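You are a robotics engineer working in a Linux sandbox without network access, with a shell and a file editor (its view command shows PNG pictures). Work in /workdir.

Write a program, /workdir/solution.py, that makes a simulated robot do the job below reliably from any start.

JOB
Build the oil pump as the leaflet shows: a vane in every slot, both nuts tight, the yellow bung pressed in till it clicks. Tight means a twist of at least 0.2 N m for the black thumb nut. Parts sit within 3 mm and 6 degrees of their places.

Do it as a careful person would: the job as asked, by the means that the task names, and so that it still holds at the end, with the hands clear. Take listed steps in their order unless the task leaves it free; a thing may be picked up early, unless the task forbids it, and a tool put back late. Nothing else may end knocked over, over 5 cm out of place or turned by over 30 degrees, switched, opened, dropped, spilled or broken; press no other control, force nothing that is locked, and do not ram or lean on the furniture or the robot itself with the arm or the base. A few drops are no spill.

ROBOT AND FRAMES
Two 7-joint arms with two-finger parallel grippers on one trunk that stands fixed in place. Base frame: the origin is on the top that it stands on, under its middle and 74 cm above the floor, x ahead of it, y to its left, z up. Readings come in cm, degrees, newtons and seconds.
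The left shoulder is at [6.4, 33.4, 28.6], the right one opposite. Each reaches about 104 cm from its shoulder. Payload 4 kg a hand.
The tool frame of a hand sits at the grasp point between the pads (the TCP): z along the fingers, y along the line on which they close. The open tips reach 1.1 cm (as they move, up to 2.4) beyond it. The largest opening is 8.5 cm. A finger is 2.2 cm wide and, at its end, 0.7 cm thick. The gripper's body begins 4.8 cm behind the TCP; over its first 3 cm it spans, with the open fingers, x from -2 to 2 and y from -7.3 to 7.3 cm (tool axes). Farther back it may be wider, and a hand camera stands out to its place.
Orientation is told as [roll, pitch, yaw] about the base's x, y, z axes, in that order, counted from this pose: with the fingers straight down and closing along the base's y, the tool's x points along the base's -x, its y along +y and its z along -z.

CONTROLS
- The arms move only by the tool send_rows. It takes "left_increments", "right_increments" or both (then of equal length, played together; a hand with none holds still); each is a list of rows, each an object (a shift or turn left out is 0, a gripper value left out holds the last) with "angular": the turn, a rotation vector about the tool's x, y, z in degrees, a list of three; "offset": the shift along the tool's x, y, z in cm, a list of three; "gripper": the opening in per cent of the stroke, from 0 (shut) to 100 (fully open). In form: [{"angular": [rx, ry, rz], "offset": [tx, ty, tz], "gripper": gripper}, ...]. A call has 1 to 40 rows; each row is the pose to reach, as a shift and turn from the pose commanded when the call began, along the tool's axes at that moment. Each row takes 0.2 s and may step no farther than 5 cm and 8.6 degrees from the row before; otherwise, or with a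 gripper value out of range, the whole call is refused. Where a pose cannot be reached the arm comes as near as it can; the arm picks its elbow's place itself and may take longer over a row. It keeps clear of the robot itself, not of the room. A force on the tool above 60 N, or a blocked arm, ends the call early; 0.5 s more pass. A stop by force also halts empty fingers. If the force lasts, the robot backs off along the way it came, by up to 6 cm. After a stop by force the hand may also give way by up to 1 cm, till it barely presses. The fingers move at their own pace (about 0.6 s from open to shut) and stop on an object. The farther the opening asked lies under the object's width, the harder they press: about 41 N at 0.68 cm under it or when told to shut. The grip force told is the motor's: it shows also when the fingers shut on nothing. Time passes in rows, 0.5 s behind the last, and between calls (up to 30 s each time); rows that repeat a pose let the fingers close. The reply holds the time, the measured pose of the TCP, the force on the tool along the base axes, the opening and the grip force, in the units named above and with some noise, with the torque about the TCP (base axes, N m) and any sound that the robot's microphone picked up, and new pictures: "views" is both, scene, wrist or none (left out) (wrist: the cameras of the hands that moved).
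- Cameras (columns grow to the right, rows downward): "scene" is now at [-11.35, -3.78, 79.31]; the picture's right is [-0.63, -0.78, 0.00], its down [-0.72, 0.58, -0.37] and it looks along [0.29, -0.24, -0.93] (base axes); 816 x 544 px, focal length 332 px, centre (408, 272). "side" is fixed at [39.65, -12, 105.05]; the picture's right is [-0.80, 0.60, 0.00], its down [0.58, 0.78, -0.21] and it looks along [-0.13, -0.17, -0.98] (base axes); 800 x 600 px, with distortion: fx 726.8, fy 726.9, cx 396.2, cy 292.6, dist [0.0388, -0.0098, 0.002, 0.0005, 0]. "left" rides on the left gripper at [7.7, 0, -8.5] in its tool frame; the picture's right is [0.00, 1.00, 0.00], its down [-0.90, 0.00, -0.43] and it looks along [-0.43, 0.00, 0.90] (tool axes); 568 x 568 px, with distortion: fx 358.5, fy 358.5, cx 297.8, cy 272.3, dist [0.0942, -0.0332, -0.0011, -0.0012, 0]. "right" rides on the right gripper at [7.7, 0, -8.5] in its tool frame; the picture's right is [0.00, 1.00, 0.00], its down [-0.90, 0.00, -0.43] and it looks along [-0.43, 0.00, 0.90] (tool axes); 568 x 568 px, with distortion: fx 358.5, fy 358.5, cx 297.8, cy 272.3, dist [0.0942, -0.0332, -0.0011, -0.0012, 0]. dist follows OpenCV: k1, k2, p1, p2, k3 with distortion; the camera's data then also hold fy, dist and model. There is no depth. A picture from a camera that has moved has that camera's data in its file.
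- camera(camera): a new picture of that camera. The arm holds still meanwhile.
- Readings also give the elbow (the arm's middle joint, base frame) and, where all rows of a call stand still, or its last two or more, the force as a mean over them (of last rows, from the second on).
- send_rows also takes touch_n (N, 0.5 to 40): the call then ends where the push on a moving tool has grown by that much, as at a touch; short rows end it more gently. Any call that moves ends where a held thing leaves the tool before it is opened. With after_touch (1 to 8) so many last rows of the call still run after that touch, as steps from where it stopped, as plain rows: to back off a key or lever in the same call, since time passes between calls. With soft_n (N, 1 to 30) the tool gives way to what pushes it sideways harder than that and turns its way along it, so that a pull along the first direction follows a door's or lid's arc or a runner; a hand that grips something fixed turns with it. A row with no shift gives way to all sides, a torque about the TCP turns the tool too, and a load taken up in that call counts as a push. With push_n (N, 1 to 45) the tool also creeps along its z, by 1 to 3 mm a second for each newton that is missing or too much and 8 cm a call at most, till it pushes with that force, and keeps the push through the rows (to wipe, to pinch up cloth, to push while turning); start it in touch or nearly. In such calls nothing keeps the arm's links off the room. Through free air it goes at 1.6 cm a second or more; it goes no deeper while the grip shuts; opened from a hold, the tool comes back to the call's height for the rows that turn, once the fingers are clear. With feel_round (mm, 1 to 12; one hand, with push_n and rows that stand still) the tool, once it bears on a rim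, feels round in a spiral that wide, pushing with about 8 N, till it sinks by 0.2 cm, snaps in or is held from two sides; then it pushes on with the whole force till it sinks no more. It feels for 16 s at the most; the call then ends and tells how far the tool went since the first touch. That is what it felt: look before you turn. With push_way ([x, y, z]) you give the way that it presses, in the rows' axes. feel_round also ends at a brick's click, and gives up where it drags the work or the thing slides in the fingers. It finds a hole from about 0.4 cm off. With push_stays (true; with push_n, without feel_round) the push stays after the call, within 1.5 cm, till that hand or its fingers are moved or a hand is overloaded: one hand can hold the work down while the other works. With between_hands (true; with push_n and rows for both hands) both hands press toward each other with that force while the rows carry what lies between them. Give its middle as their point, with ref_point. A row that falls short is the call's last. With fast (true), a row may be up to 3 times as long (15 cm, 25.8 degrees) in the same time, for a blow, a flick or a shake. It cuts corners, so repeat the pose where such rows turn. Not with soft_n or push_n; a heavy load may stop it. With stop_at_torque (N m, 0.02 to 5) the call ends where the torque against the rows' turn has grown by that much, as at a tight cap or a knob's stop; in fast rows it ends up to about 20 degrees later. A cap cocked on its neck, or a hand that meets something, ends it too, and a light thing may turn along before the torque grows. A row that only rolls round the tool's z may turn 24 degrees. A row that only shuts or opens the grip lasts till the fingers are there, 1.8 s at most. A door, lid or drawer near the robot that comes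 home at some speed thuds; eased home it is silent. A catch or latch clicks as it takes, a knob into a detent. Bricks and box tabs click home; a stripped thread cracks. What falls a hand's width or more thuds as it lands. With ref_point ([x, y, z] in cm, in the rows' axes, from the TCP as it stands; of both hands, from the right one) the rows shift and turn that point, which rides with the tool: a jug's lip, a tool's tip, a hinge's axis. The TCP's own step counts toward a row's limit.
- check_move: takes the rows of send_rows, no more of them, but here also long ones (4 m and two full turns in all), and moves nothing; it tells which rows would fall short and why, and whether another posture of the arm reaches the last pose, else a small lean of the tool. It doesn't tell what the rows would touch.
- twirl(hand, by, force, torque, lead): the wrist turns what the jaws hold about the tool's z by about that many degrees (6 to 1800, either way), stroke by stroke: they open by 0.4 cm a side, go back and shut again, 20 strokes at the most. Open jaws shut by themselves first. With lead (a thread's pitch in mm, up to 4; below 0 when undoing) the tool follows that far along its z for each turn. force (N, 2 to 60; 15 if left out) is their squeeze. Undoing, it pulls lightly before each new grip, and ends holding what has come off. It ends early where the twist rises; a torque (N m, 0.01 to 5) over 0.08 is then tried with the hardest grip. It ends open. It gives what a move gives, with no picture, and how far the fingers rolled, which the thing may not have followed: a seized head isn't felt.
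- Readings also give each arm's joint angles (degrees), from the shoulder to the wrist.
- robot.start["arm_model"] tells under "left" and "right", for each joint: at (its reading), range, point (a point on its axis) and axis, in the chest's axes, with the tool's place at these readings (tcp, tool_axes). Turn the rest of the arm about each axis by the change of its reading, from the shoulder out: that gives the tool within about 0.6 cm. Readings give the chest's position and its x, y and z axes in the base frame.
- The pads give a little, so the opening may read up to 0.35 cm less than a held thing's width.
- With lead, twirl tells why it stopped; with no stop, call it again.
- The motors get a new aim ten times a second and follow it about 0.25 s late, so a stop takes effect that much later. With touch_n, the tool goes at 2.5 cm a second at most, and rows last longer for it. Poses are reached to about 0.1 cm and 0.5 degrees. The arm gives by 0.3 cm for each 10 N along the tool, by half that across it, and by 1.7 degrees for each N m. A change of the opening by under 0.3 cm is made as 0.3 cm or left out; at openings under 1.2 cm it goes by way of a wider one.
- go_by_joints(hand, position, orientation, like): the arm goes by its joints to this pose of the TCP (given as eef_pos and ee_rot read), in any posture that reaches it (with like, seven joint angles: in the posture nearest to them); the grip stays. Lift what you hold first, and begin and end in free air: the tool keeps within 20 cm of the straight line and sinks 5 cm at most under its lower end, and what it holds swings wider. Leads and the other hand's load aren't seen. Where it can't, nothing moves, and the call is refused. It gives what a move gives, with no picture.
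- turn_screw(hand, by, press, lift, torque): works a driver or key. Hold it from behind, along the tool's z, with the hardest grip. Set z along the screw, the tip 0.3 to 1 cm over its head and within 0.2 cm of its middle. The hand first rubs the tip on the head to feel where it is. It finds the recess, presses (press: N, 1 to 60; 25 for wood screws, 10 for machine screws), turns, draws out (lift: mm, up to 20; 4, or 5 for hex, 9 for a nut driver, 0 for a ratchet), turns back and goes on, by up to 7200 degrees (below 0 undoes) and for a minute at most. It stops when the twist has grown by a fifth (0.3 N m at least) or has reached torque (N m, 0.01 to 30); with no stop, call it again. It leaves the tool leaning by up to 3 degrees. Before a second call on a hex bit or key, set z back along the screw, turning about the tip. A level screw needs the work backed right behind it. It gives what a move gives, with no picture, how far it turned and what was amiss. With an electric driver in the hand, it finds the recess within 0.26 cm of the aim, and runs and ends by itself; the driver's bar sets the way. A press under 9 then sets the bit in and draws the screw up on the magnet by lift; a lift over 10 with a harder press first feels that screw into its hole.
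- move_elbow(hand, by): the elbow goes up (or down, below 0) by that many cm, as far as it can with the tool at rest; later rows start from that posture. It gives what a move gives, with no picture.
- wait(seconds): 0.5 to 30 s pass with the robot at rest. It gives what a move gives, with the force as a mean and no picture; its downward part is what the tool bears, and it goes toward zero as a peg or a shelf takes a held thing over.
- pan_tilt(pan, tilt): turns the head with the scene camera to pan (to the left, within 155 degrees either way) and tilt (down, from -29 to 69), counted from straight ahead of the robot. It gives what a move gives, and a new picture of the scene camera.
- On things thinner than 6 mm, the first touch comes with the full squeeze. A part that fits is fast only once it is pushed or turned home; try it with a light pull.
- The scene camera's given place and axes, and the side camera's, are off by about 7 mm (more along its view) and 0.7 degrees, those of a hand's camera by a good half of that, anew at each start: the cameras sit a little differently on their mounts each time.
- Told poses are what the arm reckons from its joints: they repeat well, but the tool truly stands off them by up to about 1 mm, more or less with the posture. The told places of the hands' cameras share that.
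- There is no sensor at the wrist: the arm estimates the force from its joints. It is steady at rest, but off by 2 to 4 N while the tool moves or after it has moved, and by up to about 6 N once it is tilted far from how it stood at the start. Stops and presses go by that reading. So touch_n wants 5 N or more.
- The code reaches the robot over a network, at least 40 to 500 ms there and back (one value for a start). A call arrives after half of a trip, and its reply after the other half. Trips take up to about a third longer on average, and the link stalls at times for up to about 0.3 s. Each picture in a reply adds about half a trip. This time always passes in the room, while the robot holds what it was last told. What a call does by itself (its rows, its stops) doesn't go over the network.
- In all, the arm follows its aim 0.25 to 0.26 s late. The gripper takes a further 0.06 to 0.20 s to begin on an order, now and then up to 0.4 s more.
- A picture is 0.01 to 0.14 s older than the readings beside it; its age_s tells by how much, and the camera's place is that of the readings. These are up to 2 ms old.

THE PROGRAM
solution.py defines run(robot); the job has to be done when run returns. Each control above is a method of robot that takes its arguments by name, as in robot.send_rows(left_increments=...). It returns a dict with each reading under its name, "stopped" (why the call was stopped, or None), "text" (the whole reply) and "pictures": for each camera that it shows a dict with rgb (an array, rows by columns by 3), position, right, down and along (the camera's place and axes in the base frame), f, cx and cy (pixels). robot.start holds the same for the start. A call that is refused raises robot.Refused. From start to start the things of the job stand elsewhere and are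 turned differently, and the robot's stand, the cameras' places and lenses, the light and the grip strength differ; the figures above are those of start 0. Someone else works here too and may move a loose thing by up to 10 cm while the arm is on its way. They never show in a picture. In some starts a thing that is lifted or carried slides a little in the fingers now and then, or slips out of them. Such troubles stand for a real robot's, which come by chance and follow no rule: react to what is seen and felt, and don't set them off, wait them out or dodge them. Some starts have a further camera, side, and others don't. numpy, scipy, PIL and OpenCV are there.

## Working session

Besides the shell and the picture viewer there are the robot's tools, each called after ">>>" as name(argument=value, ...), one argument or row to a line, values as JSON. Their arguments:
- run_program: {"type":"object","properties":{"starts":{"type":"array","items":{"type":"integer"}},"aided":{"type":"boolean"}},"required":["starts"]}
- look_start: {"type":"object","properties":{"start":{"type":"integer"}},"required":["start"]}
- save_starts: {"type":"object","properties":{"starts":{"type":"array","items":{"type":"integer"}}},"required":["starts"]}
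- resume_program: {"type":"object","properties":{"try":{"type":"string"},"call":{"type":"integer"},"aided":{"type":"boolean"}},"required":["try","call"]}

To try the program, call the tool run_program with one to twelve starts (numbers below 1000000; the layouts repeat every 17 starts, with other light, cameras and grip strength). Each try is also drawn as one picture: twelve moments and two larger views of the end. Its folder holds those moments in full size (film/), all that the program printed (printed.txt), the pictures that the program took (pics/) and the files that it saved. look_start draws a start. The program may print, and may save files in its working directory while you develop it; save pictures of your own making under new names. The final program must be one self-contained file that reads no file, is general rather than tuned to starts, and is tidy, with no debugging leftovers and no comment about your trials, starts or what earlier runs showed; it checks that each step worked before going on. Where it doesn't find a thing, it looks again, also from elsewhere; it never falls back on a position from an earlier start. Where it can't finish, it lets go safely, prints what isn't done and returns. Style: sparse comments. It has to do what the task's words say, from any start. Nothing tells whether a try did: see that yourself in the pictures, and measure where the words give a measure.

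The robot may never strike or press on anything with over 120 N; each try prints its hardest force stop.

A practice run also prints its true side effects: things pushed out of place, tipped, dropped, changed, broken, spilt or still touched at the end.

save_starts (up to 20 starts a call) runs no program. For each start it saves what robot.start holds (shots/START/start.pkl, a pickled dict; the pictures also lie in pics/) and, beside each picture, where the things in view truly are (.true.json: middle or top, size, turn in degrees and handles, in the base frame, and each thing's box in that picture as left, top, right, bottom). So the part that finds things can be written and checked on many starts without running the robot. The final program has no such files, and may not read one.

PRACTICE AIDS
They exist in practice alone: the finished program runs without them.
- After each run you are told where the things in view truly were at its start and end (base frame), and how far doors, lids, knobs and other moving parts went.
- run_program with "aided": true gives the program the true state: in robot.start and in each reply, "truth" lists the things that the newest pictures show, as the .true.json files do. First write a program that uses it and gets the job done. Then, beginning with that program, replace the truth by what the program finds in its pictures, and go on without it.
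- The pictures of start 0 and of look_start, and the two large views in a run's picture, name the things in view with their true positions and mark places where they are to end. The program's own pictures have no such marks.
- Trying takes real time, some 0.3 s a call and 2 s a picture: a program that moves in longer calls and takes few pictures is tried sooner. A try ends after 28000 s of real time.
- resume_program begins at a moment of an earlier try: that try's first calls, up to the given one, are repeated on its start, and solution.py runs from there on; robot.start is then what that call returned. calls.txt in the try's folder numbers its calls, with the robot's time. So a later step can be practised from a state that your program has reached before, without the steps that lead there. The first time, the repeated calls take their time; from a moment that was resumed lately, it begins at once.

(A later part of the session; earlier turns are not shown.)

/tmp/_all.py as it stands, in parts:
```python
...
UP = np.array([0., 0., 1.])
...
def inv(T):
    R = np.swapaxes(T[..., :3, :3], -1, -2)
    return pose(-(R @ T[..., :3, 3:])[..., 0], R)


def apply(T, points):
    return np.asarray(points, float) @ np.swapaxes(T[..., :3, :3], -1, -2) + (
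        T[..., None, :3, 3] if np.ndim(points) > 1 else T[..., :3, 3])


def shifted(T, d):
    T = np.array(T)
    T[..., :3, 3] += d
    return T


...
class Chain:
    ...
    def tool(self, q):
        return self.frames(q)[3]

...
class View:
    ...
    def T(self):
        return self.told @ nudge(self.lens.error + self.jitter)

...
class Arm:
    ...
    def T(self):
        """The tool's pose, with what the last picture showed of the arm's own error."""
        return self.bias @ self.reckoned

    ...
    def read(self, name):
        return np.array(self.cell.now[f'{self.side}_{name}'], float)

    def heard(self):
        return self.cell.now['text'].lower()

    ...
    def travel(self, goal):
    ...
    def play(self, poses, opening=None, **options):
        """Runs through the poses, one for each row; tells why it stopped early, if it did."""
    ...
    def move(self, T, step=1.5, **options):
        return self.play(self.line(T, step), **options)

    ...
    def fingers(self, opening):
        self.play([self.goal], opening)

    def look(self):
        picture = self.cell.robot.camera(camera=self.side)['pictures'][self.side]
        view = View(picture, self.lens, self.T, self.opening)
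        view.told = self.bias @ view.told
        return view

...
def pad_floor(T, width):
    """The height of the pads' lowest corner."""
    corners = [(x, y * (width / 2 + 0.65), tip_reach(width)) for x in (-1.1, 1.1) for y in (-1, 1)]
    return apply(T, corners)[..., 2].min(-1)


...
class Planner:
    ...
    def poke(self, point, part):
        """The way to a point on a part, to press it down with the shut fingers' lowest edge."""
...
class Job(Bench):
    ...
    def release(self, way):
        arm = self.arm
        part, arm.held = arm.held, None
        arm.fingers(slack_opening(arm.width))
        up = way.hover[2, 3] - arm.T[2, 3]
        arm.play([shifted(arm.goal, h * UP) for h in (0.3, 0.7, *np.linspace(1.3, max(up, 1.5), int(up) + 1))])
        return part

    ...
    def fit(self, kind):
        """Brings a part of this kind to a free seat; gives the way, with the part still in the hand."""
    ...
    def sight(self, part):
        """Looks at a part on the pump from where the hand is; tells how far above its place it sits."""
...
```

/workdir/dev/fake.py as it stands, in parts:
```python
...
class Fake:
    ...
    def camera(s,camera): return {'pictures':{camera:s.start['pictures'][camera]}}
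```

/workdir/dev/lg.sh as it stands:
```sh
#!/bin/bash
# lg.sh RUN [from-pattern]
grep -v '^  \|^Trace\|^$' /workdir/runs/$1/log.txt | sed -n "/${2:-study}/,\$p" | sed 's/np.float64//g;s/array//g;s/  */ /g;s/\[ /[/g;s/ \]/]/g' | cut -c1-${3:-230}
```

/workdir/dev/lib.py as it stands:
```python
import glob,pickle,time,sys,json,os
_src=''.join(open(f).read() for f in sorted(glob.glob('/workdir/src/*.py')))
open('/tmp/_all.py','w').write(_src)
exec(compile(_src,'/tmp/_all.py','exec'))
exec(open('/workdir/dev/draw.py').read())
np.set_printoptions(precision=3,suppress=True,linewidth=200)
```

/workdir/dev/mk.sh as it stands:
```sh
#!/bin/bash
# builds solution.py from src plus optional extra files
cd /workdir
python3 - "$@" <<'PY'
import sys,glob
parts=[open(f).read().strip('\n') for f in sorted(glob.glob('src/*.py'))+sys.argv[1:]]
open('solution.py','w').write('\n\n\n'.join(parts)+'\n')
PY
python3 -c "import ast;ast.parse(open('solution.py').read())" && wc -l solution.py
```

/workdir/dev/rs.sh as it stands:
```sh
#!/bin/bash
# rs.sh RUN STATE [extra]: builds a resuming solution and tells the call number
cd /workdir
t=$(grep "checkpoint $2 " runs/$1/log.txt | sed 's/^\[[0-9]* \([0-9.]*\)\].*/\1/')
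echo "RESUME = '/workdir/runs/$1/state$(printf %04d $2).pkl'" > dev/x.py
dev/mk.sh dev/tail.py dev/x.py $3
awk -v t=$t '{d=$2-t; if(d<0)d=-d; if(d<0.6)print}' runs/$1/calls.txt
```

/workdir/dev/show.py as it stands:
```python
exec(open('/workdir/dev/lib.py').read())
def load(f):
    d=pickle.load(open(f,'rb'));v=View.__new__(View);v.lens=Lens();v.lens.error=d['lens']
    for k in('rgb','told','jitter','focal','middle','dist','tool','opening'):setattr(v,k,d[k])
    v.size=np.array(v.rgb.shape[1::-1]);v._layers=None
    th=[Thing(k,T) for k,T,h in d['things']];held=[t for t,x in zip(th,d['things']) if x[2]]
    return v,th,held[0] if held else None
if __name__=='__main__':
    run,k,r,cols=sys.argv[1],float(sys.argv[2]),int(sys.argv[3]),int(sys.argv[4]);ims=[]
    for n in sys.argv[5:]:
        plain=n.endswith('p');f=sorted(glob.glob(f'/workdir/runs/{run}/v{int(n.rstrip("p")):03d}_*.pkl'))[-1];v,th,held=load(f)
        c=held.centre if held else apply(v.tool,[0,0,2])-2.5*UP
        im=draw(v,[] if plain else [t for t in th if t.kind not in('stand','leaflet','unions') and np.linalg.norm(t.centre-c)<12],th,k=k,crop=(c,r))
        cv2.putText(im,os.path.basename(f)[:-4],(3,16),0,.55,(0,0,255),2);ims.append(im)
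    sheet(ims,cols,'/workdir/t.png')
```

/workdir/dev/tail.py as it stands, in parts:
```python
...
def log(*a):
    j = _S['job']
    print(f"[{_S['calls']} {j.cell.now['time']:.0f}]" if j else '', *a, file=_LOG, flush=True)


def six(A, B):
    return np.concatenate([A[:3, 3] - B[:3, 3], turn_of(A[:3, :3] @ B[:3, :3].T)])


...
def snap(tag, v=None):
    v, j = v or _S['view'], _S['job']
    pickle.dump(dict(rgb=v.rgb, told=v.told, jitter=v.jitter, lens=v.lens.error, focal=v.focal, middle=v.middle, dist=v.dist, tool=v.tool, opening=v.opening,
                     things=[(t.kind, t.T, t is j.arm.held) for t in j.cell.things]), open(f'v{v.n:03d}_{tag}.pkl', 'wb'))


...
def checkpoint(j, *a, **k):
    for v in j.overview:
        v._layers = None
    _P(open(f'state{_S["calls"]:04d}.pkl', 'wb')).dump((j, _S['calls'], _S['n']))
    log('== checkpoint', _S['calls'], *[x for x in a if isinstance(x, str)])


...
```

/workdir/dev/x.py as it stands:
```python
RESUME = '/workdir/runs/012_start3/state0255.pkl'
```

```bash
cd /workdir && cat dev/tail.py dev/x2.py dev/xb.py; dev/lg.sh 017 "checkpoint 404" | tail -40
```

```text
# ---- development hooks ----
import pickle, time, traceback, os
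np.set_printoptions(precision=2, suppress=True, linewidth=220)
_LOG = open('log.txt', 'w')
_S = {'n': 0, 'calls': 0, 'job': None}


def log(*a):
    j = _S['job']
    print(f"[{_S['calls']} {j.cell.now['time']:.0f}]" if j else '', *a, file=_LOG, flush=True)


def six(A, B):
    return np.concatenate([A[:3, 3] - B[:3, 3], turn_of(A[:3, :3] @ B[:3, :3].T)])


def hook(cls, name, after=None, before=None):
    if not hasattr(cls, name):
        return
    f = getattr(cls, name)

    def g(self, *a, **k):
        pre = before(self, *a, **k) if before else None
        try:
            r = f(self, *a, **k)
        except Trouble as e:
            if isinstance(e, Lost) and name in ('sight',):
                snap('lost')
            if not getattr(e, 'logged', 0) and not isinstance(e, Refusal):
                log('!!', name, type(e).__name__, str(e)[:70], *([(np.array(k.get('like')) - self.q).round()] if isinstance(e, Refusal) else [])); e.logged = 1
            raise
        if after:
            after(self, r, pre, *a, **k)
        return r
    setattr(cls, name, g)


def _called(self, r, pre, control, *a, **k):
    now = self.cell.now
    snd = [l[:110] for l in now['text'].split('\n') if not l.startswith(('left_', 'right_', 'chest', 'time', 'left joints', 'right joints', 'stopped', 'head pan'))]
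    if r or snd:
        log('   call', control, 'stopped:', (r or '')[:75], snd, 'F', self.read('wrist_force'), 'M', self.read('wrist_torque'))


def _count(self, *a, **k):
    _S['calls'] += 1


def _looked(self, v, pre):
    _S['n'] += 1
    _S['view'] = v
    v.n = _S['n']


def snap(tag, v=None):
    v, j = v or _S['view'], _S['job']
    pickle.dump(dict(rgb=v.rgb, told=v.told, jitter=v.jitter, lens=v.lens.error, focal=v.focal, middle=v.middle, dist=v.dist, tool=v.tool, opening=v.opening,
                     things=[(t.kind, t.T, t is j.arm.held) for t in j.cell.things]), open(f'v{v.n:03d}_{tag}.pkl', 'wb'))


hook(Arm, 'call', _called, _count)
hook(Arm, 'look', _looked, _count)
hook(Arm, 'travel')
hook(Arm, 'move', lambda s, r, p, T, *a, **k: _S.setdefault('errs', []).append(six(s.T, T)[:3].round(3)))
hook(Arm, 'settle', lambda s, r, p, T, *a: log('   settle', p, *_S['errs'], six(s.T, T)[3:]), lambda s, T, *a: _S.update(errs=[]) or six(s.T, T)[:3])
hook(Arm, 'register', lambda s, r, p, v, *a: log('   register', six(s.T, p)), lambda s, *a: s.T)
hook(Bench, 'find_pump', lambda s, r, p: log('pump', s.body.T[:3, 3], s.arm.lens.error, [(t.T[:2, 3], round(t.score, 2)) for t in s.cell.all('leaflet')]))
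hook(Bench, 'study_pump', lambda s, r, p: log('study', s.body.T[:3, 3], round(yaw_of(s.body.T), 2), s.arm.lens.error, len(s.cell.all('unions'))))
hook(Bench, 'seek', lambda s, r, p, v, kind, *a: log(' seek', kind, [(t.centre.round(1), round(tilt_of(t.T)), round(t.score, 2)) for t in r]))
hook(Bench, 'confirm', lambda s, r, p, part, v: (log('  confirm', v.n, part.kind, r, round(part.score, 2), six(part.T, p)), snap('confirm')), lambda s, part, v: part.T)
hook(Job, 'plan', lambda s, w, p, part, seats: log('plan', part.kind, 'final' if w.put.seat in seats else 'STOP', f'cost {w.cost:.1f} lean {np.degrees(np.arcsin(w.tool[2, 0])):.0f} drop {w.put.drop:.2f} open {w.opening:.2f} cpu {time.process_time() - p:.0f}'), lambda *a: time.process_time())
hook(Job, 'fetch', lambda s, w, p, part, *a: log('  held', part.kind, s.arm.opening, s.arm.read('finger_force'), six(s.arm.hold, inv(w.grip))))
hook(Job, 'measure_hold', lambda s, r, p, v: (log('  hold', v.n, round(s.arm.held.score, 2), six(s.arm.hold, p), 'lens', s.arm.lens.error[0].round(2)), snap('hold')), lambda s, v: s.arm.hold)
hook(Job, 'lower', lambda s, r, p, *a: log('  lower', round(r, 2), s.arm.read('wrist_force')))
hook(Job, 'sight', lambda s, r, p, part, *a: (log('  sight', _S['view'].n, part.kind, round(part.score, 2), six(part.T, p), 'z', round(part.T[2, 3] - s.cell.level, 2)), snap('sight')), lambda s, part, *a: part.T)
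hook(Job, 'press', lambda s, r, p, *a: log('  press', r))
hook(Job, 'start_nut')
hook(Job, 'tighten', lambda s, r, p, *a: log('  tight', s.arm.read('finger_force')))
hook(Planner, 'strokes', lambda s, w, p, *a: log('  strokes', w.sweep, round(np.degrees(np.arcsin(w.tool[2, 0]))), w.q))
hook(Job, '__init__', lambda s, r, p, robot: _S.update(job=s))


class _P(pickle.Pickler):
    def persistent_id(self, o):
        if isinstance(o, type) and globals().get(o.__name__) is o:
            return 'class', o.__name__
        if o is _S['job'].cell.robot:
            return 'robot', 0
        if o is _S['job'].cell.now:
            return 'now', 0
        if isinstance(o, Shape):
            for k, v in SHAPES.items():
                if v is o:
                    return 'shape', k


def checkpoint(j, *a, **k):
    for v in j.overview:
        v._layers = None
    _P(open(f'state{_S["calls"]:04d}.pkl', 'wb')).dump((j, _S['calls'], _S['n']))
    log('== checkpoint', _S['calls'], *[x for x in a if isinstance(x, str)])


hook(Job, 'add', None, checkpoint)
_run = run


def _resume(robot, path):
    class U(pickle.Unpickler):
        def persistent_load(self, p):
            return {'class': globals().get(p[1]), 'robot': robot, 'now': robot.start, 'shape': SHAPES.get(p[1])}[p[0]]
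    j, _S['calls'], _S['n'] = U(open(path, 'rb')).load()
    _S['job'] = j
    globals().get('experiment', Job.assemble)(j)


def run(robot):
    try:
        if 'RESUME' in globals():
            _resume(robot, RESUME)
        else:
            _run(robot)
    except Exception:
        log(traceback.format_exc())
        print('EXC', traceback.format_exc().splitlines()[-1])
    log('end cpu', round(time.process_time()))
def rep(j, tag):
    a = j.arm
    log(tag, 'err', six(a.T, a.goal), 'F', a.read('wrist_force'), 'M', a.read('wrist_torque'), 'op', a.opening, a.read('finger_force'), j.cell.now.get('left_mean force'), j.cell.now.get('left_mean torque'))


def truth(j, tag):
    r = j.cell.robot.camera(camera=j.arm.side)
    t = r['truth']
    t = t['things'] if isinstance(t, dict) else t
    log(tag, [{k: v for k, v in x.items() if k in ('centre', 'yaw', 'foot_top_z') or tag == 'full'} for x in t if 'nut' in x['name'] and x['centre'][2] > 5])


def experiment(j):
    a = j.arm
    nut = j.fitted[-1]
    seated = flat(*nut.T[:2, 3], 7.7 + j.cell.level + 0.2)
    way = j.planner.strokes(nut, seated)
    log('strokes', way.sweep, way.q)
    a.fingers(4)
    a.travel(way.q)
    v = a.look()
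    a.register(v, [j.body] + j.fitted[:-1], j.others())
    fit_on_bench([v], nut, j.others(), freedom=(0.2, 0.2, 0.1, 0.01, 0.01, 0.01))
    snap('nut')
    log('nut', nut.T[:3, 3])
    d = (nut.T - seated)[:3, 3] * (1, 1, 0)
    tool, c = shifted(way.tool, d), nut.T[:3, 3]
    a.move(tool, 0.7, opening=3.4)
    truth(j, 'full')
    turns = np.linspace(0, way.sweep, int(way.sweep / 7.5) + 1)
    for k in range(14):
        a.fingers(2.58 - 0.3)
        m0 = a.read('wrist_torque')
        s = a.play([swung(tool, c, -x) for x in [*turns[1:], turns[-1], turns[-1]]])
        rep(j, f'stroke {k} {m0}')
        if k == 0:
            log(j.cell.now['text'].replace('\n', '/'))
        a.fingers(3.4)
        a.play([swung(tool, c, -x) for x in turns[-2::-1]])
        truth(j, '')
        if k in (6, 8, 10):
            checkpoint(j, 'stroke')
    j.tool, j.c, j.turns = tool, c, turns
    checkpoint(j, 'stroke')
import pickle
np.set_printoptions(precision=2,suppress=True,linewidth=200)
class X:
    def __init__(s, robot):
        s.r=robot; s.last=robot.start; s.pics=[]
        s.c={h:Chain(robot.start['arm_model'][h],robot.start['chest position']) for h in('left','right')}
    def T(s,h): return pose(s.last[h+'_eef_pos'],Rotation.from_euler('xyz',s.last[h+'_ee_rot'],degrees=True).as_matrix()@DOWN)
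    def q(s,h): return np.array(s.last[h+'_joint angles'])
    def rows(s,h,T,step=3.,grip=None):
        A=s.T(h);d,a=gap(A,T);n=max(1,int(np.ceil(max(d/step,a/8))))
        out=[dict(offset=M[:3,3].tolist(),angular=turn_of(M[:3,:3]).tolist()) for M in inv(A)@between(A,T,np.arange(1,n+1)/n)]
        if grip is not None:
            for o in out:o['gripper']=grip
        return out
    def rep(s,w,h,T,t0):
        print(w,T[:3,3],'err',s.T(h)[:3,3]-T[:3,3],round(gap(s.T(h),T)[1],2),s.last['stopped'],s.q(h),'dt',round(s.last['time']-t0,1),'F',s.last[h+'_wrist_force'],s.last[h+'_wrist_torque'])
    def move(s,h,T,step=3.,grip=None,**kw):
        t0=s.last['time'];s.last=s.r.send_rows(**{h+'_increments':s.rows(h,T,step,grip)},**kw);s.rep('move',h,T,t0)
    def grip(s,h,g):
        s.last=s.r.send_rows(**{h+'_increments':[dict(gripper=g)]*2});print('grip',g,s.last[h+'_opening'],s.last[h+'_finger_force'])
    def best(s,h,T):
        c=s.c[h];sw=np.arange(-60,61,5.);q=np.vstack([c.solve(T,sw,f) for f in(1,-1)])
        cost=np.nan_to_num(abs(q-s.q(h)).sum(1)*.2+abs(q[:,2])+np.where(c.slack(q)<3,1e4,0)+np.maximum(0,25-abs(175-abs(q[:,[4,6]])).min(1))*4,nan=1e9)
        return q[cost.argmin()] if cost.min()<1e4 else None
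    def go(s,h,T,q=None):
        q=s.best(h,T) if q is None else q
        if q is None: print('no ik',T[:3,3]);return False
        t0=s.last['time'];q0=s.q(h)
        try: s.last=s.r.go_by_joints(hand=h,position=T[:3,3].tolist(),orientation=Rotation.from_matrix(T[:3,:3]@DOWN).as_euler('xyz',degrees=True).tolist(),like=q.tolist())
        except s.r.Refused as e: print('refused',T[:3,3],q,e);return False
        s.rep('go',h,T,t0);print('   dq',s.q(h)-q,'span',abs(q-q0).max().round());return True
    def shot(s,h):
        r=dict(s.last);r.update(s.r.camera(camera=h));r.pop('truth',0);s.pics.append(r);return r
    def save(s): pickle.dump(s.pics,open('shots.pkl','wb'))
def look(eye,at,down=(0,0,-1)):
    z=unit(np.array(at,float)-eye);x=unit(np.cross(down,z));C=pose(eye,np.array([x,np.cross(z,x),z]).T)
    return C@inv(pose([7.7,0,-8.5],np.array([[0,1,0],[-.902,0,-.432],[-.432,0,.902]]).T))grep: /workdir/runs/017/log.txt: No such file or directory
```

```bash
cd /workdir && ls runs | tail -12; d=$(ls runs | grep ^017); dev/lg.sh $d "checkpoint 404" | tail -40; grep -A30 "checkpoint 404" runs/$d/log.txt | grep '^\[.*call' | cut -c1-300; tail -22 runs/$d/calls.txt | cut -c1-200
```

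```text
008_start14
008_start3
009_start3
010_start14
010_start3
011_start3
012_start3
013_start3
014_start3
015_start3
016_start3
017_start3
[404 1136] == checkpoint 404 bung
[404 1136] plan bung final cost 5.1 lean 40 drop 0.00 open 3.40 cpu 0
[407 1148] confirm 64 bung True 0.74 [-0.11 0.12 -0.03 -0. -0. 0.]
[412 1157] held bung 2.01 33.0 [0.01 0. -0.04 0. 0.2 0.]
[416 1165] hold 65 0.65 [0.02 -0. 0.05 0.18 -0.11 0.15] lens 0.05
[416 1165] register [0.04 0.03 -0.05 -0.02 0.04 0.04]
[417 1166] settle [0.09 -0.08 0.41] [-0.04 -0.02 -0.04] [0.03 -0.14 0.05]
[418 1169] lower 0.3 [-6.2 -1.7 8.9]
[422 1174] register [0.01 0. -0.03 -0.01 0.06 0.07]
[422 1174] sight 66 bung 0.76 [-0.1 0.03 0.39 -0.03 -0.11 0.] z 7.79
[424 1177] register [0.05 0.01 -0.03 -0.02 0.08 -0.02]
[427 1184] call send_rows stopped: stopped in row 11 (left hand): the force on the tool changed by as much as [] F [-0.8 0.6 2.7] M [-0.1 -0.19 0.06]
[430 1191] press (False, (0.07453496645027613))
[431 1191] register [0. 0.01 -0. -0.03 0.07 0.]
[431 1191] sight 68 bung 0.69 [0.06 0. 0.06 0.01 0.04 0.] z 7.84
[431 1191] end cpu 11
[427 1184]    call send_rows stopped: stopped in row 11 (left hand): the force on the tool changed by as much as  [] F [-0.8  0.6  2.7] M [-0.1  -0.19  0.06]
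404 1153.5 s send_rows
405 1154.8 s send_rows
406 1156.6 s send_rows
407 1162.0 s go_by_joints
408 1163.8 s go_by_joints
409 1164.7 s send_rows
410 1165.1 s camera
411 1166.3 s send_rows
412 1168.9 s send_rows
413 1170.9 s send_rows
414 1172.5 s send_rows
415 1173.8 s send_rows
416 1174.2 s camera
417 1177.1 s go_by_joints
418 1177.4 s camera
419 1179.1 s send_rows
420 1180.5 s send_rows
421 1183.5 s send_rows
422 1187.3 s send_rows
423 1189.1 s send_rows
424 1190.7 s send_rows
425 1191.0 s camera
```

```bash
cd /workdir && cat src/g_plan.py
```

```text
# The faces that the pads may take: turn about the part's axis, width, half length, from and to height, cost.
FACES = {
    'plate': [(0, 5.4, 2.1, 0, 0.6, 0)],
    'ring': [(0, 5.4, 2.1, 0, 2.4, 0)],
    'cover': [(0, 5.4, 2.1, 0.15, 1.15, 0)],
    'rotor': [(30, 4., 0.3, 0, 2.4, 0), (0, 3.96, 0.1, 0, 2.4, 0.5)],
    'vane': [(0, 0.5, 0.53, 0, 2.3, 0), (90, 1.06, 0.25, 0, 2.3, 3)],
    'nut': [(0, 2.58, 0.1, 0.5, 1.5, 0)],
    'bung': [(0, 2., 0.1, 1, 2, 0)],
}
LIFT = 3.5


def likenesses(kind, T):
    """The poses in which the part looks the same."""
    turns = pose(R=about(2, np.arange(0, 360, PERIOD.get(kind, 180) or 15)))
    if tilt_of(T) > 30 and kind not in ('cover', 'nut', 'bung'):
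        turns = np.vstack([turns, turns @ pose([0, 0, SHAPES[kind].high[2]], about(1, 180))])
    return T @ turns


def grips(face, lean):
    """Tool poses in the part's frame that take a face at this lean, and what their weakness costs."""
    spin, width, half, low, high, cost = face
    R = leaning(0, lean)
    u, h = pairs(np.linspace(-half, half, 15), np.linspace(low, high, 17))
    tu, th = pairs(np.arange(-2.1, 2.2, 0.3), np.arange(low - 1.2, high + 1.3, 0.15))
    du, dh = u - tu[:, None], h - th[:, None]
    across, along = du * R[0, 0] + dh * R[2, 0], du * R[0, 2] + dh * R[2, 2]
    on = (abs(across) < 1.02) & (along < -0.05) & (along > -3)
    n = np.maximum(on.sum(1), 1)
    mu, mh = on @ u / n, on @ h / n
    spread = np.sqrt(np.maximum(on @ (u * u + h * h) / n - mu ** 2 - mh ** 2, 1e-6))
    good = (spread > 0.16) & (abs(mu) < 1.5) & (on.any(1))
    tips = np.c_[tu, 0 * tu, th][good]
    cost = cost + 0.7 / spread + 1.2 * mu ** 2 + 0.3 * (on * across).sum(1) ** 2 / n ** 2
    return pose(R=about(2, spin)) @ pose(tips - tip_reach(width) * R[:, 2], R), cost[good]


def pad_floor(T, width):
    """The height of the pads' lowest corner."""
    corners = [(x, y * (width / 2 + 0.65), tip_reach(width)) for x in (-1.1, 1.1) for y in (-1, 1)]
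    return apply(T, corners)[..., 2].min(-1)


def slack_opening(width):
    return max(width + 0.7, 1.3)


def slant_cost(T):
    """Steep hands are best, and the camera sees most from the upper side."""
    lean = np.degrees(np.arccos(np.clip(-T[..., 2, 2], -1, 1)))
    under = np.degrees(np.arcsin(np.clip(-T[..., 2, 0], 0, 1)))
    return np.where((lean < 66) & (abs(T[..., 2, 1]) < 0.4), 0.6 * (lean / 40) ** 2 + (under / 35) ** 2, np.inf)


def cramp_cost(room):
    return 3 * max(0, 0.55 - room)


class Seat:
    """Where a part is to go. Above that, it hovers at rise, first meets something at entry, and may slide
    down by itself from fall; the pads stay above floor."""

    def __init__(self, T, rise, entry=0., fall=0., floor=0., sweep=0., on=None, give=0.3):
        self.T, self.rise, self.entry, self.fall, self.floor, self.sweep = T, rise, entry, fall, floor, sweep
        self.on, self.give = on, give

    def path(self, tool, drop=0.):
        """Tool poses from the hover down to the seat, and on through the first turn of a nut."""
        down = pose(np.outer(np.linspace(self.rise, drop, 4), UP)) @ tool[..., None, :, :]
        turns = [swung(down[..., -1:, :, :], self.T[:3, 3], -a) for a in np.arange(self.sweep, 0, -25)[::-1]]
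        return np.concatenate([down] + turns, -3)


class Way:
    """One end of a carry: the tool pose at the part, the hover pose with its posture, and the cost."""

    def __init__(self, cost, part, tool, hover, q, **more):
        self.cost, self.part, self.tool, self.hover, self.q = cost, part, tool, hover, q
        vars(self).update(more)


class Planner:
    def __init__(self, arm):
        self.arm, self.shunned = arm, []

    def reach_cost(self, paths):
        cost = slant_cost(paths[:, -1])
        steep = np.isfinite(cost)
        if steep.any():
            cost[steep] += self.arm.postures(paths[steep], 0.)[1].min(-1)
        return cost

    def fresh(self, tool):
        return not any(np.linalg.norm(tool[:3, 3] - T[:3, 3]) < 2 and gap(tool, T)[1] < 12 for T in self.shunned)

    def take(self, part, source, grip, width):
        """The way in to a part and out with it, or None."""
        tool, room = source @ grip, self.arm.hand_room
        shut = room(tool, width, [part], 0.6)
        if shut < 0.15 or not self.fresh(tool):
            return None
        for out in (UP, unit(UP - tool[:3, 2]), -tool[:3, 2]):
            path = np.array([shifted(tool, UP + s * out) for s in (LIFT - 1, (LIFT - 1) / 2, 0)] + [tool])
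            for extra in (1.4, 0.9, 0.55):
                least = shut
                for T in path[::-1]:
                    least = min(least, room(T, width + extra, [part], 0.6)) if least >= 0.15 else least
                if least >= min(shut, 0.25 if extra > 0.6 else 0.15):
                    found = self.arm.posture(path)
                    if found is None:
                        return None
                    cost = found[1] + slant_cost(tool) + cramp_cost(least) + (1.4 - extra) + (out is not UP) * 0.5
                    return Way(cost, source, tool, path[0], found[0][0], opening=width + extra, path=path)
        return None

    def put(self, part, seat, goal, grip, width):
        """The way down to a seat and out again with open fingers, or None."""
        tool = goal @ grip

        def room(T):
            least = self.arm.hand_room(T, slack_opening(width), [part], 0.6)
            return least if least < 0.15 else min(least, self.arm.hand_room(T, width, [part], 0.6))

        lowest = max(0., seat.floor + 0.2 - pad_floor(tool, width))
        if lowest > seat.fall or not self.fresh(tool) or room(shifted(tool, seat.fall * UP)) < 0.15:
            return None
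        for drop in [*np.arange(lowest, seat.fall, 0.15), seat.fall]:
            least = room(shifted(tool, drop * UP))
            if least >= 0.15:
                break
        path = seat.path(tool, drop)
        found = self.arm.posture(path)
        if found is None:
            return None
        for T in [*path, shifted(tool, (drop + 0.7) * UP)]:
            least = min(least, room(T))
            if least < 0.15:
                return None
        cost = found[1] + slant_cost(tool) + 0.5 * cramp_cost(least) + 1.2 * drop
        return Way(cost, goal, tool, path[0], found[0][0], seat=seat, drop=drop)

    @staticmethod
    def cheapest(costs, attempt, limit=np.inf):
        best = None
        for i in np.argsort(costs):
            if costs[i] >= (best.cost - 0.3 if best else limit):
                break
            way = attempt(i)
            if way and way.cost < (best.cost if best else limit):
                best = way
        return best

    def goals(self, kind, seats):
        return [(seat, T) for seat in seats for T in likenesses(kind, seat.T)]

    def deliver(self, part, seats, grip, width):
        """The best seat for a part that is in the hand."""
        goals = self.goals(part.kind, seats)
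        costs = self.reach_cost(np.array([seat.path(T @ grip) for seat, T in goals]))
        return self.cheapest(costs, lambda i: self.put(part, *goals[i], grip, width))

    def carry(self, part, seats, source=None, tries=1500):
        """The best grip that suits both the part's place and one of the seats, with the ways at both ends."""
        sources, goals = likenesses(part.kind, part.T if source is None else source), self.goals(part.kind, seats)
        options = []
        for face, lean in itertools.product(FACES[part.kind], range(-130, 131, 5)):
            G, costs = grips(face, lean)
            if not len(G) or not np.isfinite(slant_cost(sources @ G[0])).any():
                continue
            usual = G[costs.argmin()]
            at_goal = self.reach_cost(np.array([seat.path(T @ usual) for seat, T in goals]))
            if not np.isfinite(at_goal).any():
                continue
            at_source = self.reach_cost(np.stack([shifted(sources @ usual, LIFT * UP), sources @ usual], 1))
            seat, goal = goals[at_goal.argmin()]
            drop = np.maximum(seat.floor + 0.2 - pad_floor(goal @ G, face[1]), 0)
            above = pad_floor(sources[at_source.argmin()] @ G, face[1]) - self.arm.cell.level
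            bound = costs + 1.2 * drop + 3 * np.maximum(0.55 - above, 0) + at_source.min() + at_goal.min()
            options += [(bound[i], costs[i], G[i], face[1], at_source, at_goal)
                        for i in np.flatnonzero((above > 0.2) & (drop <= seat.fall) & np.isfinite(bound))]
        options.sort(key=lambda option: option[0])
        best = None
        for n, (bound, cost, grip, width, at_source, at_goal) in enumerate(options[:tries]):
            limit = best.cost if best else np.inf
            if bound > limit - 0.3 - n / 200:
                break
            put = self.cheapest(at_goal, lambda i: self.put(part, *goals[i], grip, width), limit - cost - at_source.min())
            take = put and self.cheapest(at_source, lambda i: self.take(part, sources[i], grip, width),
                                         limit - cost - put.cost)
            if take:
                best = take
                vars(best).update(cost=cost + take.cost + put.cost, grip=grip, width=width, put=put)
        return best

    def strokes(self, nut, seated):
        """The way to a nut from which the hand can turn it clockwise in long, easy strokes."""
        arm, face = self.arm, FACES['nut'][0]
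        width, steps, best = face[1], 15, None
        spins = pose(R=about(2, -10. * np.arange(36)))
        runs = (np.arange(36)[:, None] + np.arange(steps + 1)) % 36
        for lean in range(-60, 61, 5):
            G, costs = grips(face, lean)
            costs = np.where(pad_floor(G, width) > 0.4, costs, np.inf)
            tools = seated @ spins @ G[costs.argmin()]
            q = arm.chain.solve(tools, SWIVELS[:, None])
            with np.errstate(invalid='ignore'):
                good = (arm.chain.slack(q) > 5) & (q[..., 5] > 18)
                good[good] = arm.link_room(q[good]) > 0.5 if good.any() else True
                for i in np.flatnonzero(good.any(0)):
                    good[:, i] &= self.fresh(tools[i]) and all(
                        arm.hand_room(tools[i], w, [nut], 0.4) > 0.25 for w in (width, width + 0.8))
                smooth = abs(np.diff(q[:, runs], axis=2)).max(-1) < 25
            length = np.cumprod(good[:, runs[:, 1:]] & smooth, axis=2).sum(2) * good
            cost = 40 / np.maximum(length, 0.01) + (SWIVELS[:, None] / 70) ** 2 + slant_cost(tools) + 0.3 * costs.min()
            for k, i in zip(*np.unravel_index(np.argsort(cost, axis=None)[:6], cost.shape)):
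                if length[k, i] < 4 or best and cost[k, i] > best.cost:
                    break
                path = arm.chain.follow(q[k, i], tools[runs[i, 1:length[k, i] + 1]])
                n = np.cumprod((arm.chain.slack(path) > 3) & (arm.link_room(path) > 0.3)).sum()
                hover = shifted(tools[i], LIFT * UP)
                above = arm.chain.solve(hover, SWIVELS[k])
                total = cost[k, i] + 40 / max(n, 0.01) - 40 / length[k, i]
                if (n >= 4 and arm.chain.slack(above) > 3 and arm.link_room(above) > 0.3
                        and arm.hand_room(hover, width + 1.4) > 0.3 and (not best or total < best.cost)):
                    best = Way(total, seated, tools[i], hover, above, sweep=10. * n)
        if not best:
            raise Trouble('no room to turn the nut')
        return best

    def poke(self, point, part):
        """The way to a point on a part, to press it down with the shut fingers' lowest edge."""
        toward, lean = pairs(np.arange(0, 360, 15), [a for a in range(-60, 61, 5) if a])
        R = leaning(toward, lean)
        edge = np.c_[-1.1 * np.sign(lean), 0 * lean, 0 * lean + tip_reach(0)]
        tools = pose(point - (R @ edge[..., None])[..., 0], R)
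        paths = np.stack([shifted(tools, h * UP) for h in (LIFT, -1, 0)], 1)

        def attempt(i):
            found = self.fresh(tools[i]) and self.arm.posture(paths[i], self.arm.q)
            if found and all(self.arm.hand_room(T, 0, [part], 0.6) > 0.2 for T in paths[i, ::2]):
                return Way(found[1] + slant_cost(tools[i]), part.T, tools[i], paths[i, 0], found[0][0])
            return None

        way = self.cheapest(self.reach_cost(paths), attempt)
        if not way:
            raise Trouble(f'no room to press the {part.kind}')
        return way

    def vantage(self, target, distance, taken=(), slants=(-35, -15, 0, 20, 35)):
        """A posture from which the camera sees a point, unlike the views already taken."""
        arm = self.arm
        toward, slant, far = pairs(np.arange(0, 360, 15), slants, (1, 1.25))
        R = leaning(toward, slant + 21)
        eyes = target + (distance * far)[:, None] * (about(2, toward) @ about(1, slant) @ UP)
        tools = pose(eyes - R @ MOUNT[:3, 3], R)
        q, costs = arm.postures(tools[:, None], 6.)
        costs = (costs + np.nan_to_num(abs(q[:, :, 0] - arm.q).max(-1)) / 90).min(1) + 4 * (far - 1)
        for view in taken:
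            like = unit(eyes - target) @ unit(view.T[:3, 3] - target)
            costs += 5 * np.exp((like - 1) / 0.12) + np.maximum(R[:, :, 1] @ view.tool[:3, 1], 0)
        for i in np.argsort(costs)[:np.isfinite(costs).sum()]:
            sight = np.linspace(eyes[i], target, 12)[:-1]
            if (min(line_distance(sight, a, b).min() - r for a, b, r in arm.column() + arm.posts()) > 0
                    and not hidden(eyes[i], target[None], arm.cell.all('leaflet')).any()
                    and self.fresh(tools[i]) and arm.hand_room(tools[i], 8.5) > 2):
                found = arm.posture(tools[i][None], arm.q)
                if found:
                    return found[0][0]
        raise Trouble('no place to look from')
```

```bash
cd /workdir && cat > dev/x4.py <<'EOF'
def rep(j, tag):
    a = j.arm
    log(tag, 'z', a.T[2, 3].round(3), 'err', six(a.T, a.goal), 'F', a.read('wrist_force'), 'M', a.read('wrist_torque'), 'op', a.opening,
        [l for l in j.cell.now['text'].split('\n') if not l.startswith(('left_', 'right_', 'chest', 'time', 'head pan'))])


def truth(j, tag):
    r = j.cell.robot.camera(camera=j.arm.side)
    t = r['truth']
    t = t['things'] if isinstance(t, dict) else t
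    log(tag, [x for x in t if 'bung' in x['name'] and x['centre'][2] > 5])


def experiment(j):
    arm = j.arm
    way = j.fit('bung')
    rep(j, 'lowered')
    truth(j, 'held')
    bung = j.release(way)
    bung.T = way.part
    arm.fingers(5)
    j.sight(bung)
    truth(j, 'free')
    way = j.planner.poke(apply(bung.T, [0, 0, 2]), bung)
    log('poke lean', np.degrees(np.arcsin(way.tool[2, 0])), way.tool[:3, 2])
    arm.travel(way.q)
    arm.fingers(0)
    arm.move(shifted(way.tool, 0.7 * UP), 1.)
    j.way, j.bung = way, bung
    checkpoint(j, 'poke')
    rep(j, 'above')
    down = way.tool[:3, :3].T @ -UP
    arm.move(shifted(way.tool, -1. * UP), 0.1, touch_n=8.)
    rep(j, 'touch')
    arm.play([arm.goal] * 14, push_n=30, push_way=down.tolist())
    rep(j, 'push')
    truth(j, '')
    arm.play([arm.goal] * 14, push_n=40, push_way=down.tolist(), push_stays=True)
    rep(j, 'push')
    truth(j, '')
    arm.look(); snap('pushed')
    arm.move(shifted(way.tool, 0.7 * UP), 1.)
    rep(j, 'above')
    truth(j, '')
    arm.move(shifted(way.tool, -2. * UP), 0.1, touch_n=40.)
    rep(j, 'touch')
    truth(j, '')
    arm.move(shifted(way.tool, 3 * UP), 1.)
    arm.fingers(5)
    j.sight(bung)
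EOF
dev/rs.sh 017_start3 404 dev/x4.py
```

```text
2097 solution.py
398 1135.7 s send_rows
```

>>> resume_program(
  try="017_start3",
  call=398,
  aided=true,
)

```text
start 3: the program ran to its end; ended at 1204 s after 36 calls; force stops 0; side effects: none; picture: runs/018_start3/film.png
truly, at the start (base frame, cm): port plate middle [15.0, 77.5, 2.2], turned -90.0 degrees; port plate middle [24.0, 77.5, 2.2], turned -90.0 degrees; pump rotor middle [6.9, 44.1, 1.2], turned 118.0 degrees; cam ring middle [3.8, 69.3, 1.2], turned 104.0 degrees; pump vane middle [16.5, 30.2, 1.8], turned 0.0 degrees; pump vane middle [16.5, 26.0, 1.8], turned 0.0 degrees; pump vane middle [16.5, 21.8, 1.8], turned 0.0 degrees; pump vane middle [24.0, 30.2, 1.8], turned 0.0 degrees; pump vane middle [24.0, 26.0, 1.8], turned 0.0 degrees; pump vane middle [24.0, 21.8, 1.8], turned 0.0 degrees; pump cover middle [19.7, 13.3, 0.9], turned 77.0 degrees; black thumb nut middle [16.7, 63.5, 0.8], turned -114.0 degrees; black thumb nut middle [33.3, 29.9, 0.8], turned 135.0 degrees; priming bung middle [13.4, 27.1, 1.0], turned -116.0 degrees; pen pot middle [52.0, 13.0, 4.9], turned -90.0 degrees; pump leaflet middle [40.7, 60.6, 13.3], turned -96.0 degrees
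truly, at the end (base frame, cm): port plate middle [18.5, 51.0, 3.1], turned 90.0 degrees; port plate middle [18.5, 51.0, 6.1], turned 90.0 degrees; cam ring middle [18.5, 51.0, 4.6], turned -90.0 degrees; pump cover middle [18.5, 51.0, 7.2], turned -91.0 degrees; black thumb nut middle [18.5, 47.0, 8.3], turned -132.0 degrees; black thumb nut middle [18.5, 55.0, 8.3], turned 3.0 degrees; priming bung middle [18.5, 51.0, 8.2], turned 19.0 degrees; pump leaflet middle [40.7, 60.6, 13.3], turned -96.0 degrees; box leaflet middle [44.9, -25.0, 13.3], turned -90.0 degrees; spares box left back ear middle [23.9, -28.2, 0.2], turned to 0.0 degrees (shut 90.0, open 0.0); spares box left lid wing middle [22.9, -37.9, 0.2], turned to 0.0 degrees (shut 90.0, open 0.0); spares box left side middle [23.9, -18.3, 0.2], turned to 0.0 degrees (shut 90.0, open 0.0)
truly, parts that move: spares box left back ear turns from 90 (shut) to 0 (open) degrees: 0 at the start, 0 to 0 on the way, 0 at the end; spares box left lid wing turns from 90 (shut) to 0 (open) degrees: 0 at the start, 0 to 0 on the way, 0 at the end; spares box left side turns from 90 (shut) to 0 (open) degrees: 0 at the start, 0 to 0 on the way, 0 at the end; spares box inner wall turns from 90 (shut) to 0 (open) degrees: 0 at the start, 0 to 0 on the way, 0 at the end; spares box wall top turns from 90 (shut) to 0 (open) degrees: -0 at the start, -0 to -0 on the way, -0 at the end; spares box left front ear turns from 90 (shut) to 0 (open) degrees: -0 at the start, -0 to -0 on the way, -0 at the end; spares box front wall turns from 90 (shut) to 0 (open) degrees: -0 at the start, -0 to -0 on the way, -0 at the end; spares box right front ear turns from 90 (shut) to 0 (open) degrees: -0 at the start, -0 to -0 on the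 way, -0 at the end
```

```bash
cd /workdir && sed -n '/checkpoint/,$p' runs/018_start3/log.txt | sed 's/np.float64//g;s/array//g;s/  */ /g;s/\[ /[/g;s/ \]/]/g' | cut -c1-420; grep -n "" runs/018_start3/log.txt | grep -i "lowered\|held \[\|free \[" | cut -c1-420
```

```text
[425 1181] == checkpoint 425 poke
[425 1181] above z 12.96 err [0.03 -0.04 -0.02 -0.1 0.2 -0.13] F [-0.7 -0.4 1.5] M [0.02 -0.08 0.19] op 0.0 ["left joints allow a turn about the tool's z of: [130.0, -360.0]"]
[426 1184] call send_rows stopped: stopped in row 12 (left hand): the force on the tool changed by as much as [] F [0.1 1.7 4.1] M [-0.01 -0.08 0.13]
[426 1184] touch z 12.4 err [0.03 0.13 0. 0.6 -0. -0.1] F [0.1 1.7 4.1] M [-0.01 -0.08 0.13] op 0.0 ["left joints allow a turn about the tool's z of: [130.0, -360.0]", "stopped in row 12 (left hand): the force on the tool changed by as much as was asked; the commanded pose now lies on the row's line, as far along as the tool got"]
[427 1188] push z 12.15 err [0. 0. 0. 0. 0. 0.] F [0.1 0.9 29.6] M [0.05 0.06 0.15] op 0.0 ["left joints allow a turn about the tool's z of: [130.0, -360.0]"]
[427 1188] [{'name': 'priming bung', 'centre': [18.6, 51.1, 8.7], 'size': [2.0, 2.0, 2.0], 'yaw': 18.0, 'tilt': 11, 'foot_top_z': [7.4, 9.9]}]
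[428 1192] push z 12.1 err [0. 0. 0. 0. 0. 0.] F [1.5 -0.6 41.1] M [0.01 0.09 0.14] op 0.0 ["left joints allow a turn about the tool's z of: [130.0, -360.0]"]
[428 1192] [{'name': 'priming bung', 'centre': [18.6, 51.1, 8.6], 'size': [2.0, 2.0, 2.0], 'yaw': 18.0, 'tilt': 12, 'foot_top_z': [7.4, 9.9]}]
[430 1194] above z 12.16 err [-0.06 -0.02 -0.03 -0.34 -0.3 -0.16] F [3.7 4.8 16.] M [0.12 -0.03 0.04] op 0.0 ["left joints allow a turn about the tool's z of: [130.0, -360.0]"]
[430 1194] [{'name': 'priming bung', 'centre': [18.5, 51.1, 8.7], 'size': [2.0, 2.0, 2.0], 'yaw': 18.0, 'tilt': 9, 'foot_top_z': [7.5, 9.9]}]
[431 1199] call send_rows stopped: stopped in row 20 (left hand): the force on the tool changed by as much as ['heard: snap'] F [-0.7 1.4 4.7] M [0.09 0.06 -0.04]
[431 1199] touch z 11.73 err [0. 0. 0. 0. 0. 0.] F [-0.7 1.4 4.7] M [0.09 0.06 -0.04] op 0.0 ["left joints allow a turn about the tool's z of: [130.0, -360.0]", 'heard: snap', "stopped in row 20 (left hand): the force on the tool changed by as much as was asked; the commanded pose now lies on the row's line, as far along as the tool got"]
[431 1199] [{'name': 'priming bung', 'centre': [18.5, 51.0, 8.2], 'size': [2.0, 2.0, 2.0], 'yaw': 19.0, 'tilt': 0, 'foot_top_z': [7.2, 9.2]}]
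[434 1203] register [0.06 0.01 -0.03 -0. 0.08 -0.02]
[434 1203] sight 68 bung 0.32 [-0.02 -0.02 -0.51 0.02 -0.02 0.] z 7.35
[434 1203] end cpu 2
8:[418 1169] lowered z 11.319 err [-0.02 -0.01  0.28  0.21 -0.07 -0.04] F [-4.2 -0.5  8.5] M [ 0.   -0.44  0.3 ] op 2.01 ["left joints allow a turn about the tool's z of: [150.0, -360.0]"]
9:[418 1169] held [{'name': 'priming bung', 'centre': [18.5, 51.0, 8.8], 'size': [2.0, 2.0, 2.0], 'yaw': 19.0, 'tilt': 1, 'foot_top_z': [7.8, 9.8]}]
12:[422 1174] free [{'name': 'priming bung', 'centre': [18.5, 51.0, 9.1], 'size': [2.0, 2.0, 2.0], 'yaw': 19.0, 'tilt': 2, 'foot_top_z': [8.1, 10.1]}]
```

```bash
cd /workdir && python3 - <<'EOF'
s=open('dev/x4.py').read()
s=s[:s.index('def experiment')].replace("'head pan')","'head pan', 'left joints')").replace("[x for x in t if","[(x['centre'], x.get('tilt'), x['foot_top_z']) for x in t if")+'''def experiment(j):
    arm = j.arm
    way = j.fit('bung')
    j.way = way
    checkpoint(j, 'held')
    rep(j, 'lowered')
    truth(j, 'held')
    log('pad floor', pad_floor(arm.T, 2.), 'hold', inv(arm.hold)[:3, 3])
    for k in range(12):
        T = shifted(arm.goal, -0.1 * UP)
        arm.play([T] * 3)
        rep(j, f'step {k}')
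        truth(j, '')
        if 'snap' in arm.heard():
            break
    arm.look(); snap('pushed')
    bung = j.release(way)
    bung.T = way.part
    arm.fingers(5)
    j.sight(bung)
    truth(j, '')
'''
open('dev/x4.py','w').write(s)
EOF
dev/rs.sh 017_start3 404 dev/x4.py; python3 dev/show.py 018_start3 4 60 2 66 68 && echo ok
```

```text
2081 solution.py
398 1135.7 s send_rows
ok
```

>>> resume_program(
  try="017_start3",
  call=398,
  aided=true,
)

```text
start 3: the program ran to its end; ended at 1186 s after 31 calls; force stops 0; side effects: none; picture: runs/019_start3/film.png
truly, at the start (base frame, cm): port plate middle [15.0, 77.5, 2.2], turned -90.0 degrees; port plate middle [24.0, 77.5, 2.2], turned -90.0 degrees; pump rotor middle [6.9, 44.1, 1.2], turned 118.0 degrees; cam ring middle [3.8, 69.3, 1.2], turned 104.0 degrees; pump vane middle [16.5, 30.2, 1.8], turned 0.0 degrees; pump vane middle [16.5, 26.0, 1.8], turned 0.0 degrees; pump vane middle [16.5, 21.8, 1.8], turned 0.0 degrees; pump vane middle [24.0, 30.2, 1.8], turned 0.0 degrees; pump vane middle [24.0, 26.0, 1.8], turned 0.0 degrees; pump vane middle [24.0, 21.8, 1.8], turned 0.0 degrees; pump cover middle [19.7, 13.3, 0.9], turned 77.0 degrees; black thumb nut middle [16.7, 63.5, 0.8], turned -114.0 degrees; black thumb nut middle [33.3, 29.9, 0.8], turned 135.0 degrees; priming bung middle [13.4, 27.1, 1.0], turned -116.0 degrees; pen pot middle [52.0, 13.0, 4.9], turned -90.0 degrees; pump leaflet middle [40.7, 60.6, 13.3], turned -96.0 degrees
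truly, at the end (base frame, cm): port plate middle [18.5, 51.0, 3.1], turned 90.0 degrees; port plate middle [18.5, 51.0, 6.1], turned 90.0 degrees; cam ring middle [18.5, 51.0, 4.6], turned -90.0 degrees; pump cover middle [18.5, 51.0, 7.2], turned -91.0 degrees; black thumb nut middle [18.5, 47.0, 8.3], turned -132.0 degrees; black thumb nut middle [18.5, 55.0, 8.3], turned 3.0 degrees; priming bung middle [18.5, 51.0, 8.2], turned 18.0 degrees; pump leaflet middle [40.7, 60.6, 13.3], turned -96.0 degrees; box leaflet middle [44.9, -25.0, 13.3], turned -90.0 degrees; spares box left back ear middle [23.9, -28.2, 0.2], turned to 0.0 degrees (shut 90.0, open 0.0); spares box left lid wing middle [22.9, -37.9, 0.2], turned to 0.0 degrees (shut 90.0, open 0.0); spares box left side middle [23.9, -18.3, 0.2], turned to 0.0 degrees (shut 90.0, open 0.0)
truly, parts that move: spares box left back ear turns from 90 (shut) to 0 (open) degrees: 0 at the start, 0 to 0 on the way, 0 at the end; spares box left lid wing turns from 90 (shut) to 0 (open) degrees: 0 at the start, 0 to 0 on the way, 0 at the end; spares box left side turns from 90 (shut) to 0 (open) degrees: 0 at the start, 0 to 0 on the way, 0 at the end; spares box inner wall turns from 90 (shut) to 0 (open) degrees: 0 at the start, 0 to 0 on the way, 0 at the end; spares box wall top turns from 90 (shut) to 0 (open) degrees: -0 at the start, -0 to -0 on the way, -0 at the end; spares box front wall turns from 90 (shut) to 0 (open) degrees: -0 at the start, -0 to -0 on the way, -0 at the end; spares box left front ear turns from 90 (shut) to 0 (open) degrees: -0 at the start, -0 to -0 on the way, -0 at the end; spares box right front ear turns from 90 (shut) to 0 (open) degrees: -0 at the start, -0 to -0 on the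 way, -0 at the end
```

```bash
cd /workdir && sed -n '/checkpoint/,$p' runs/019_start3/log.txt | sed 's/np.float64//g;s/array//g;s/  */ /g;s/\[ /[/g;s/ \]/]/g' | cut -c1-220; grep -n "bung" src/c_shapes.py
```

```text
[418 1169] == checkpoint 418 held
[418 1169] lowered z 11.342 err [-0.01 0.02 0.31 -0.04 0.08 -0.] F [-3.6 0.3 8.3] M [0.01 -0.43 0.25] op 2.01 []
[418 1169] held [([18.5, 51.0, 8.8], 0, [7.8, 9.8])]
[418 1169] pad floor 8.804373897218605 hold [0.71 -0.01 3.74]
[419 1171] step 0 z 11.232 err [0.01 0.03 0.3 -0.09 0.14 0.03] F [-3.5 0.3 8.8] M [-0.03 -0.37 0.3] op 2.01 []
[419 1171] [([18.5, 51.0, 8.7], 0, [7.7, 9.7])]
[420 1173] step 1 z 11.192 err [0.01 0.03 0.36 -0.11 0.01 -0.] F [-3.6 0.6 10.8] M [-0.02 -0.39 0.28] op 2.01 []
[420 1173] [([18.5, 51.0, 8.7], 0, [7.6, 9.7])]
[421 1175] step 2 z 11.172 err [-0.01 0.04 0.44 -0.11 0.01 -0.] F [-3.6 0.5 11.6] M [-0.01 -0.39 0.28] op 2.01 []
[421 1175] [([18.5, 51.0, 8.6], 0, [7.6, 9.7])]
[422 1176] step 3 z 11.122 err [-0.02 0.04 0.49 -0.11 0.01 -0.] F [-3.8 0.6 13.6] M [0. -0.45 0.34] op 2.01 []
[422 1176] [([18.5, 51.0, 8.6], 0, [7.6, 9.6])]
[423 1178] call send_rows stopped: ['heard: snap'] F [-3.6 1.1 6.5] M [-0.23 -0.55 0.32]
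[423 1178] step 4 z 10.752 err [-0. 0.03 0.22 -0.09 0.14 0.03] F [-3.6 1.1 6.5] M [-0.23 -0.55 0.32] op 2.01 ['heard: snap']
[423 1178] [([18.5, 51.0, 8.2], 0, [7.2, 9.2])]
[428 1185] register [0. -0.01 -0.02 -0.04 0.02 0.03]
[428 1185] sight 67 bung 0.85 [0.02 0. -0.35 -0. 0.03 -0.] z 7.05
[428 1185] [([18.5, 51.0, 8.2], 0, [7.2, 9.2])]
[428 1185] end cpu 2
165:        'bung': Shape([prism(circle(d.gr), d.gz, 2, d.gb), prism(circle(d.gs, n=16), 0, d.gz)],
```

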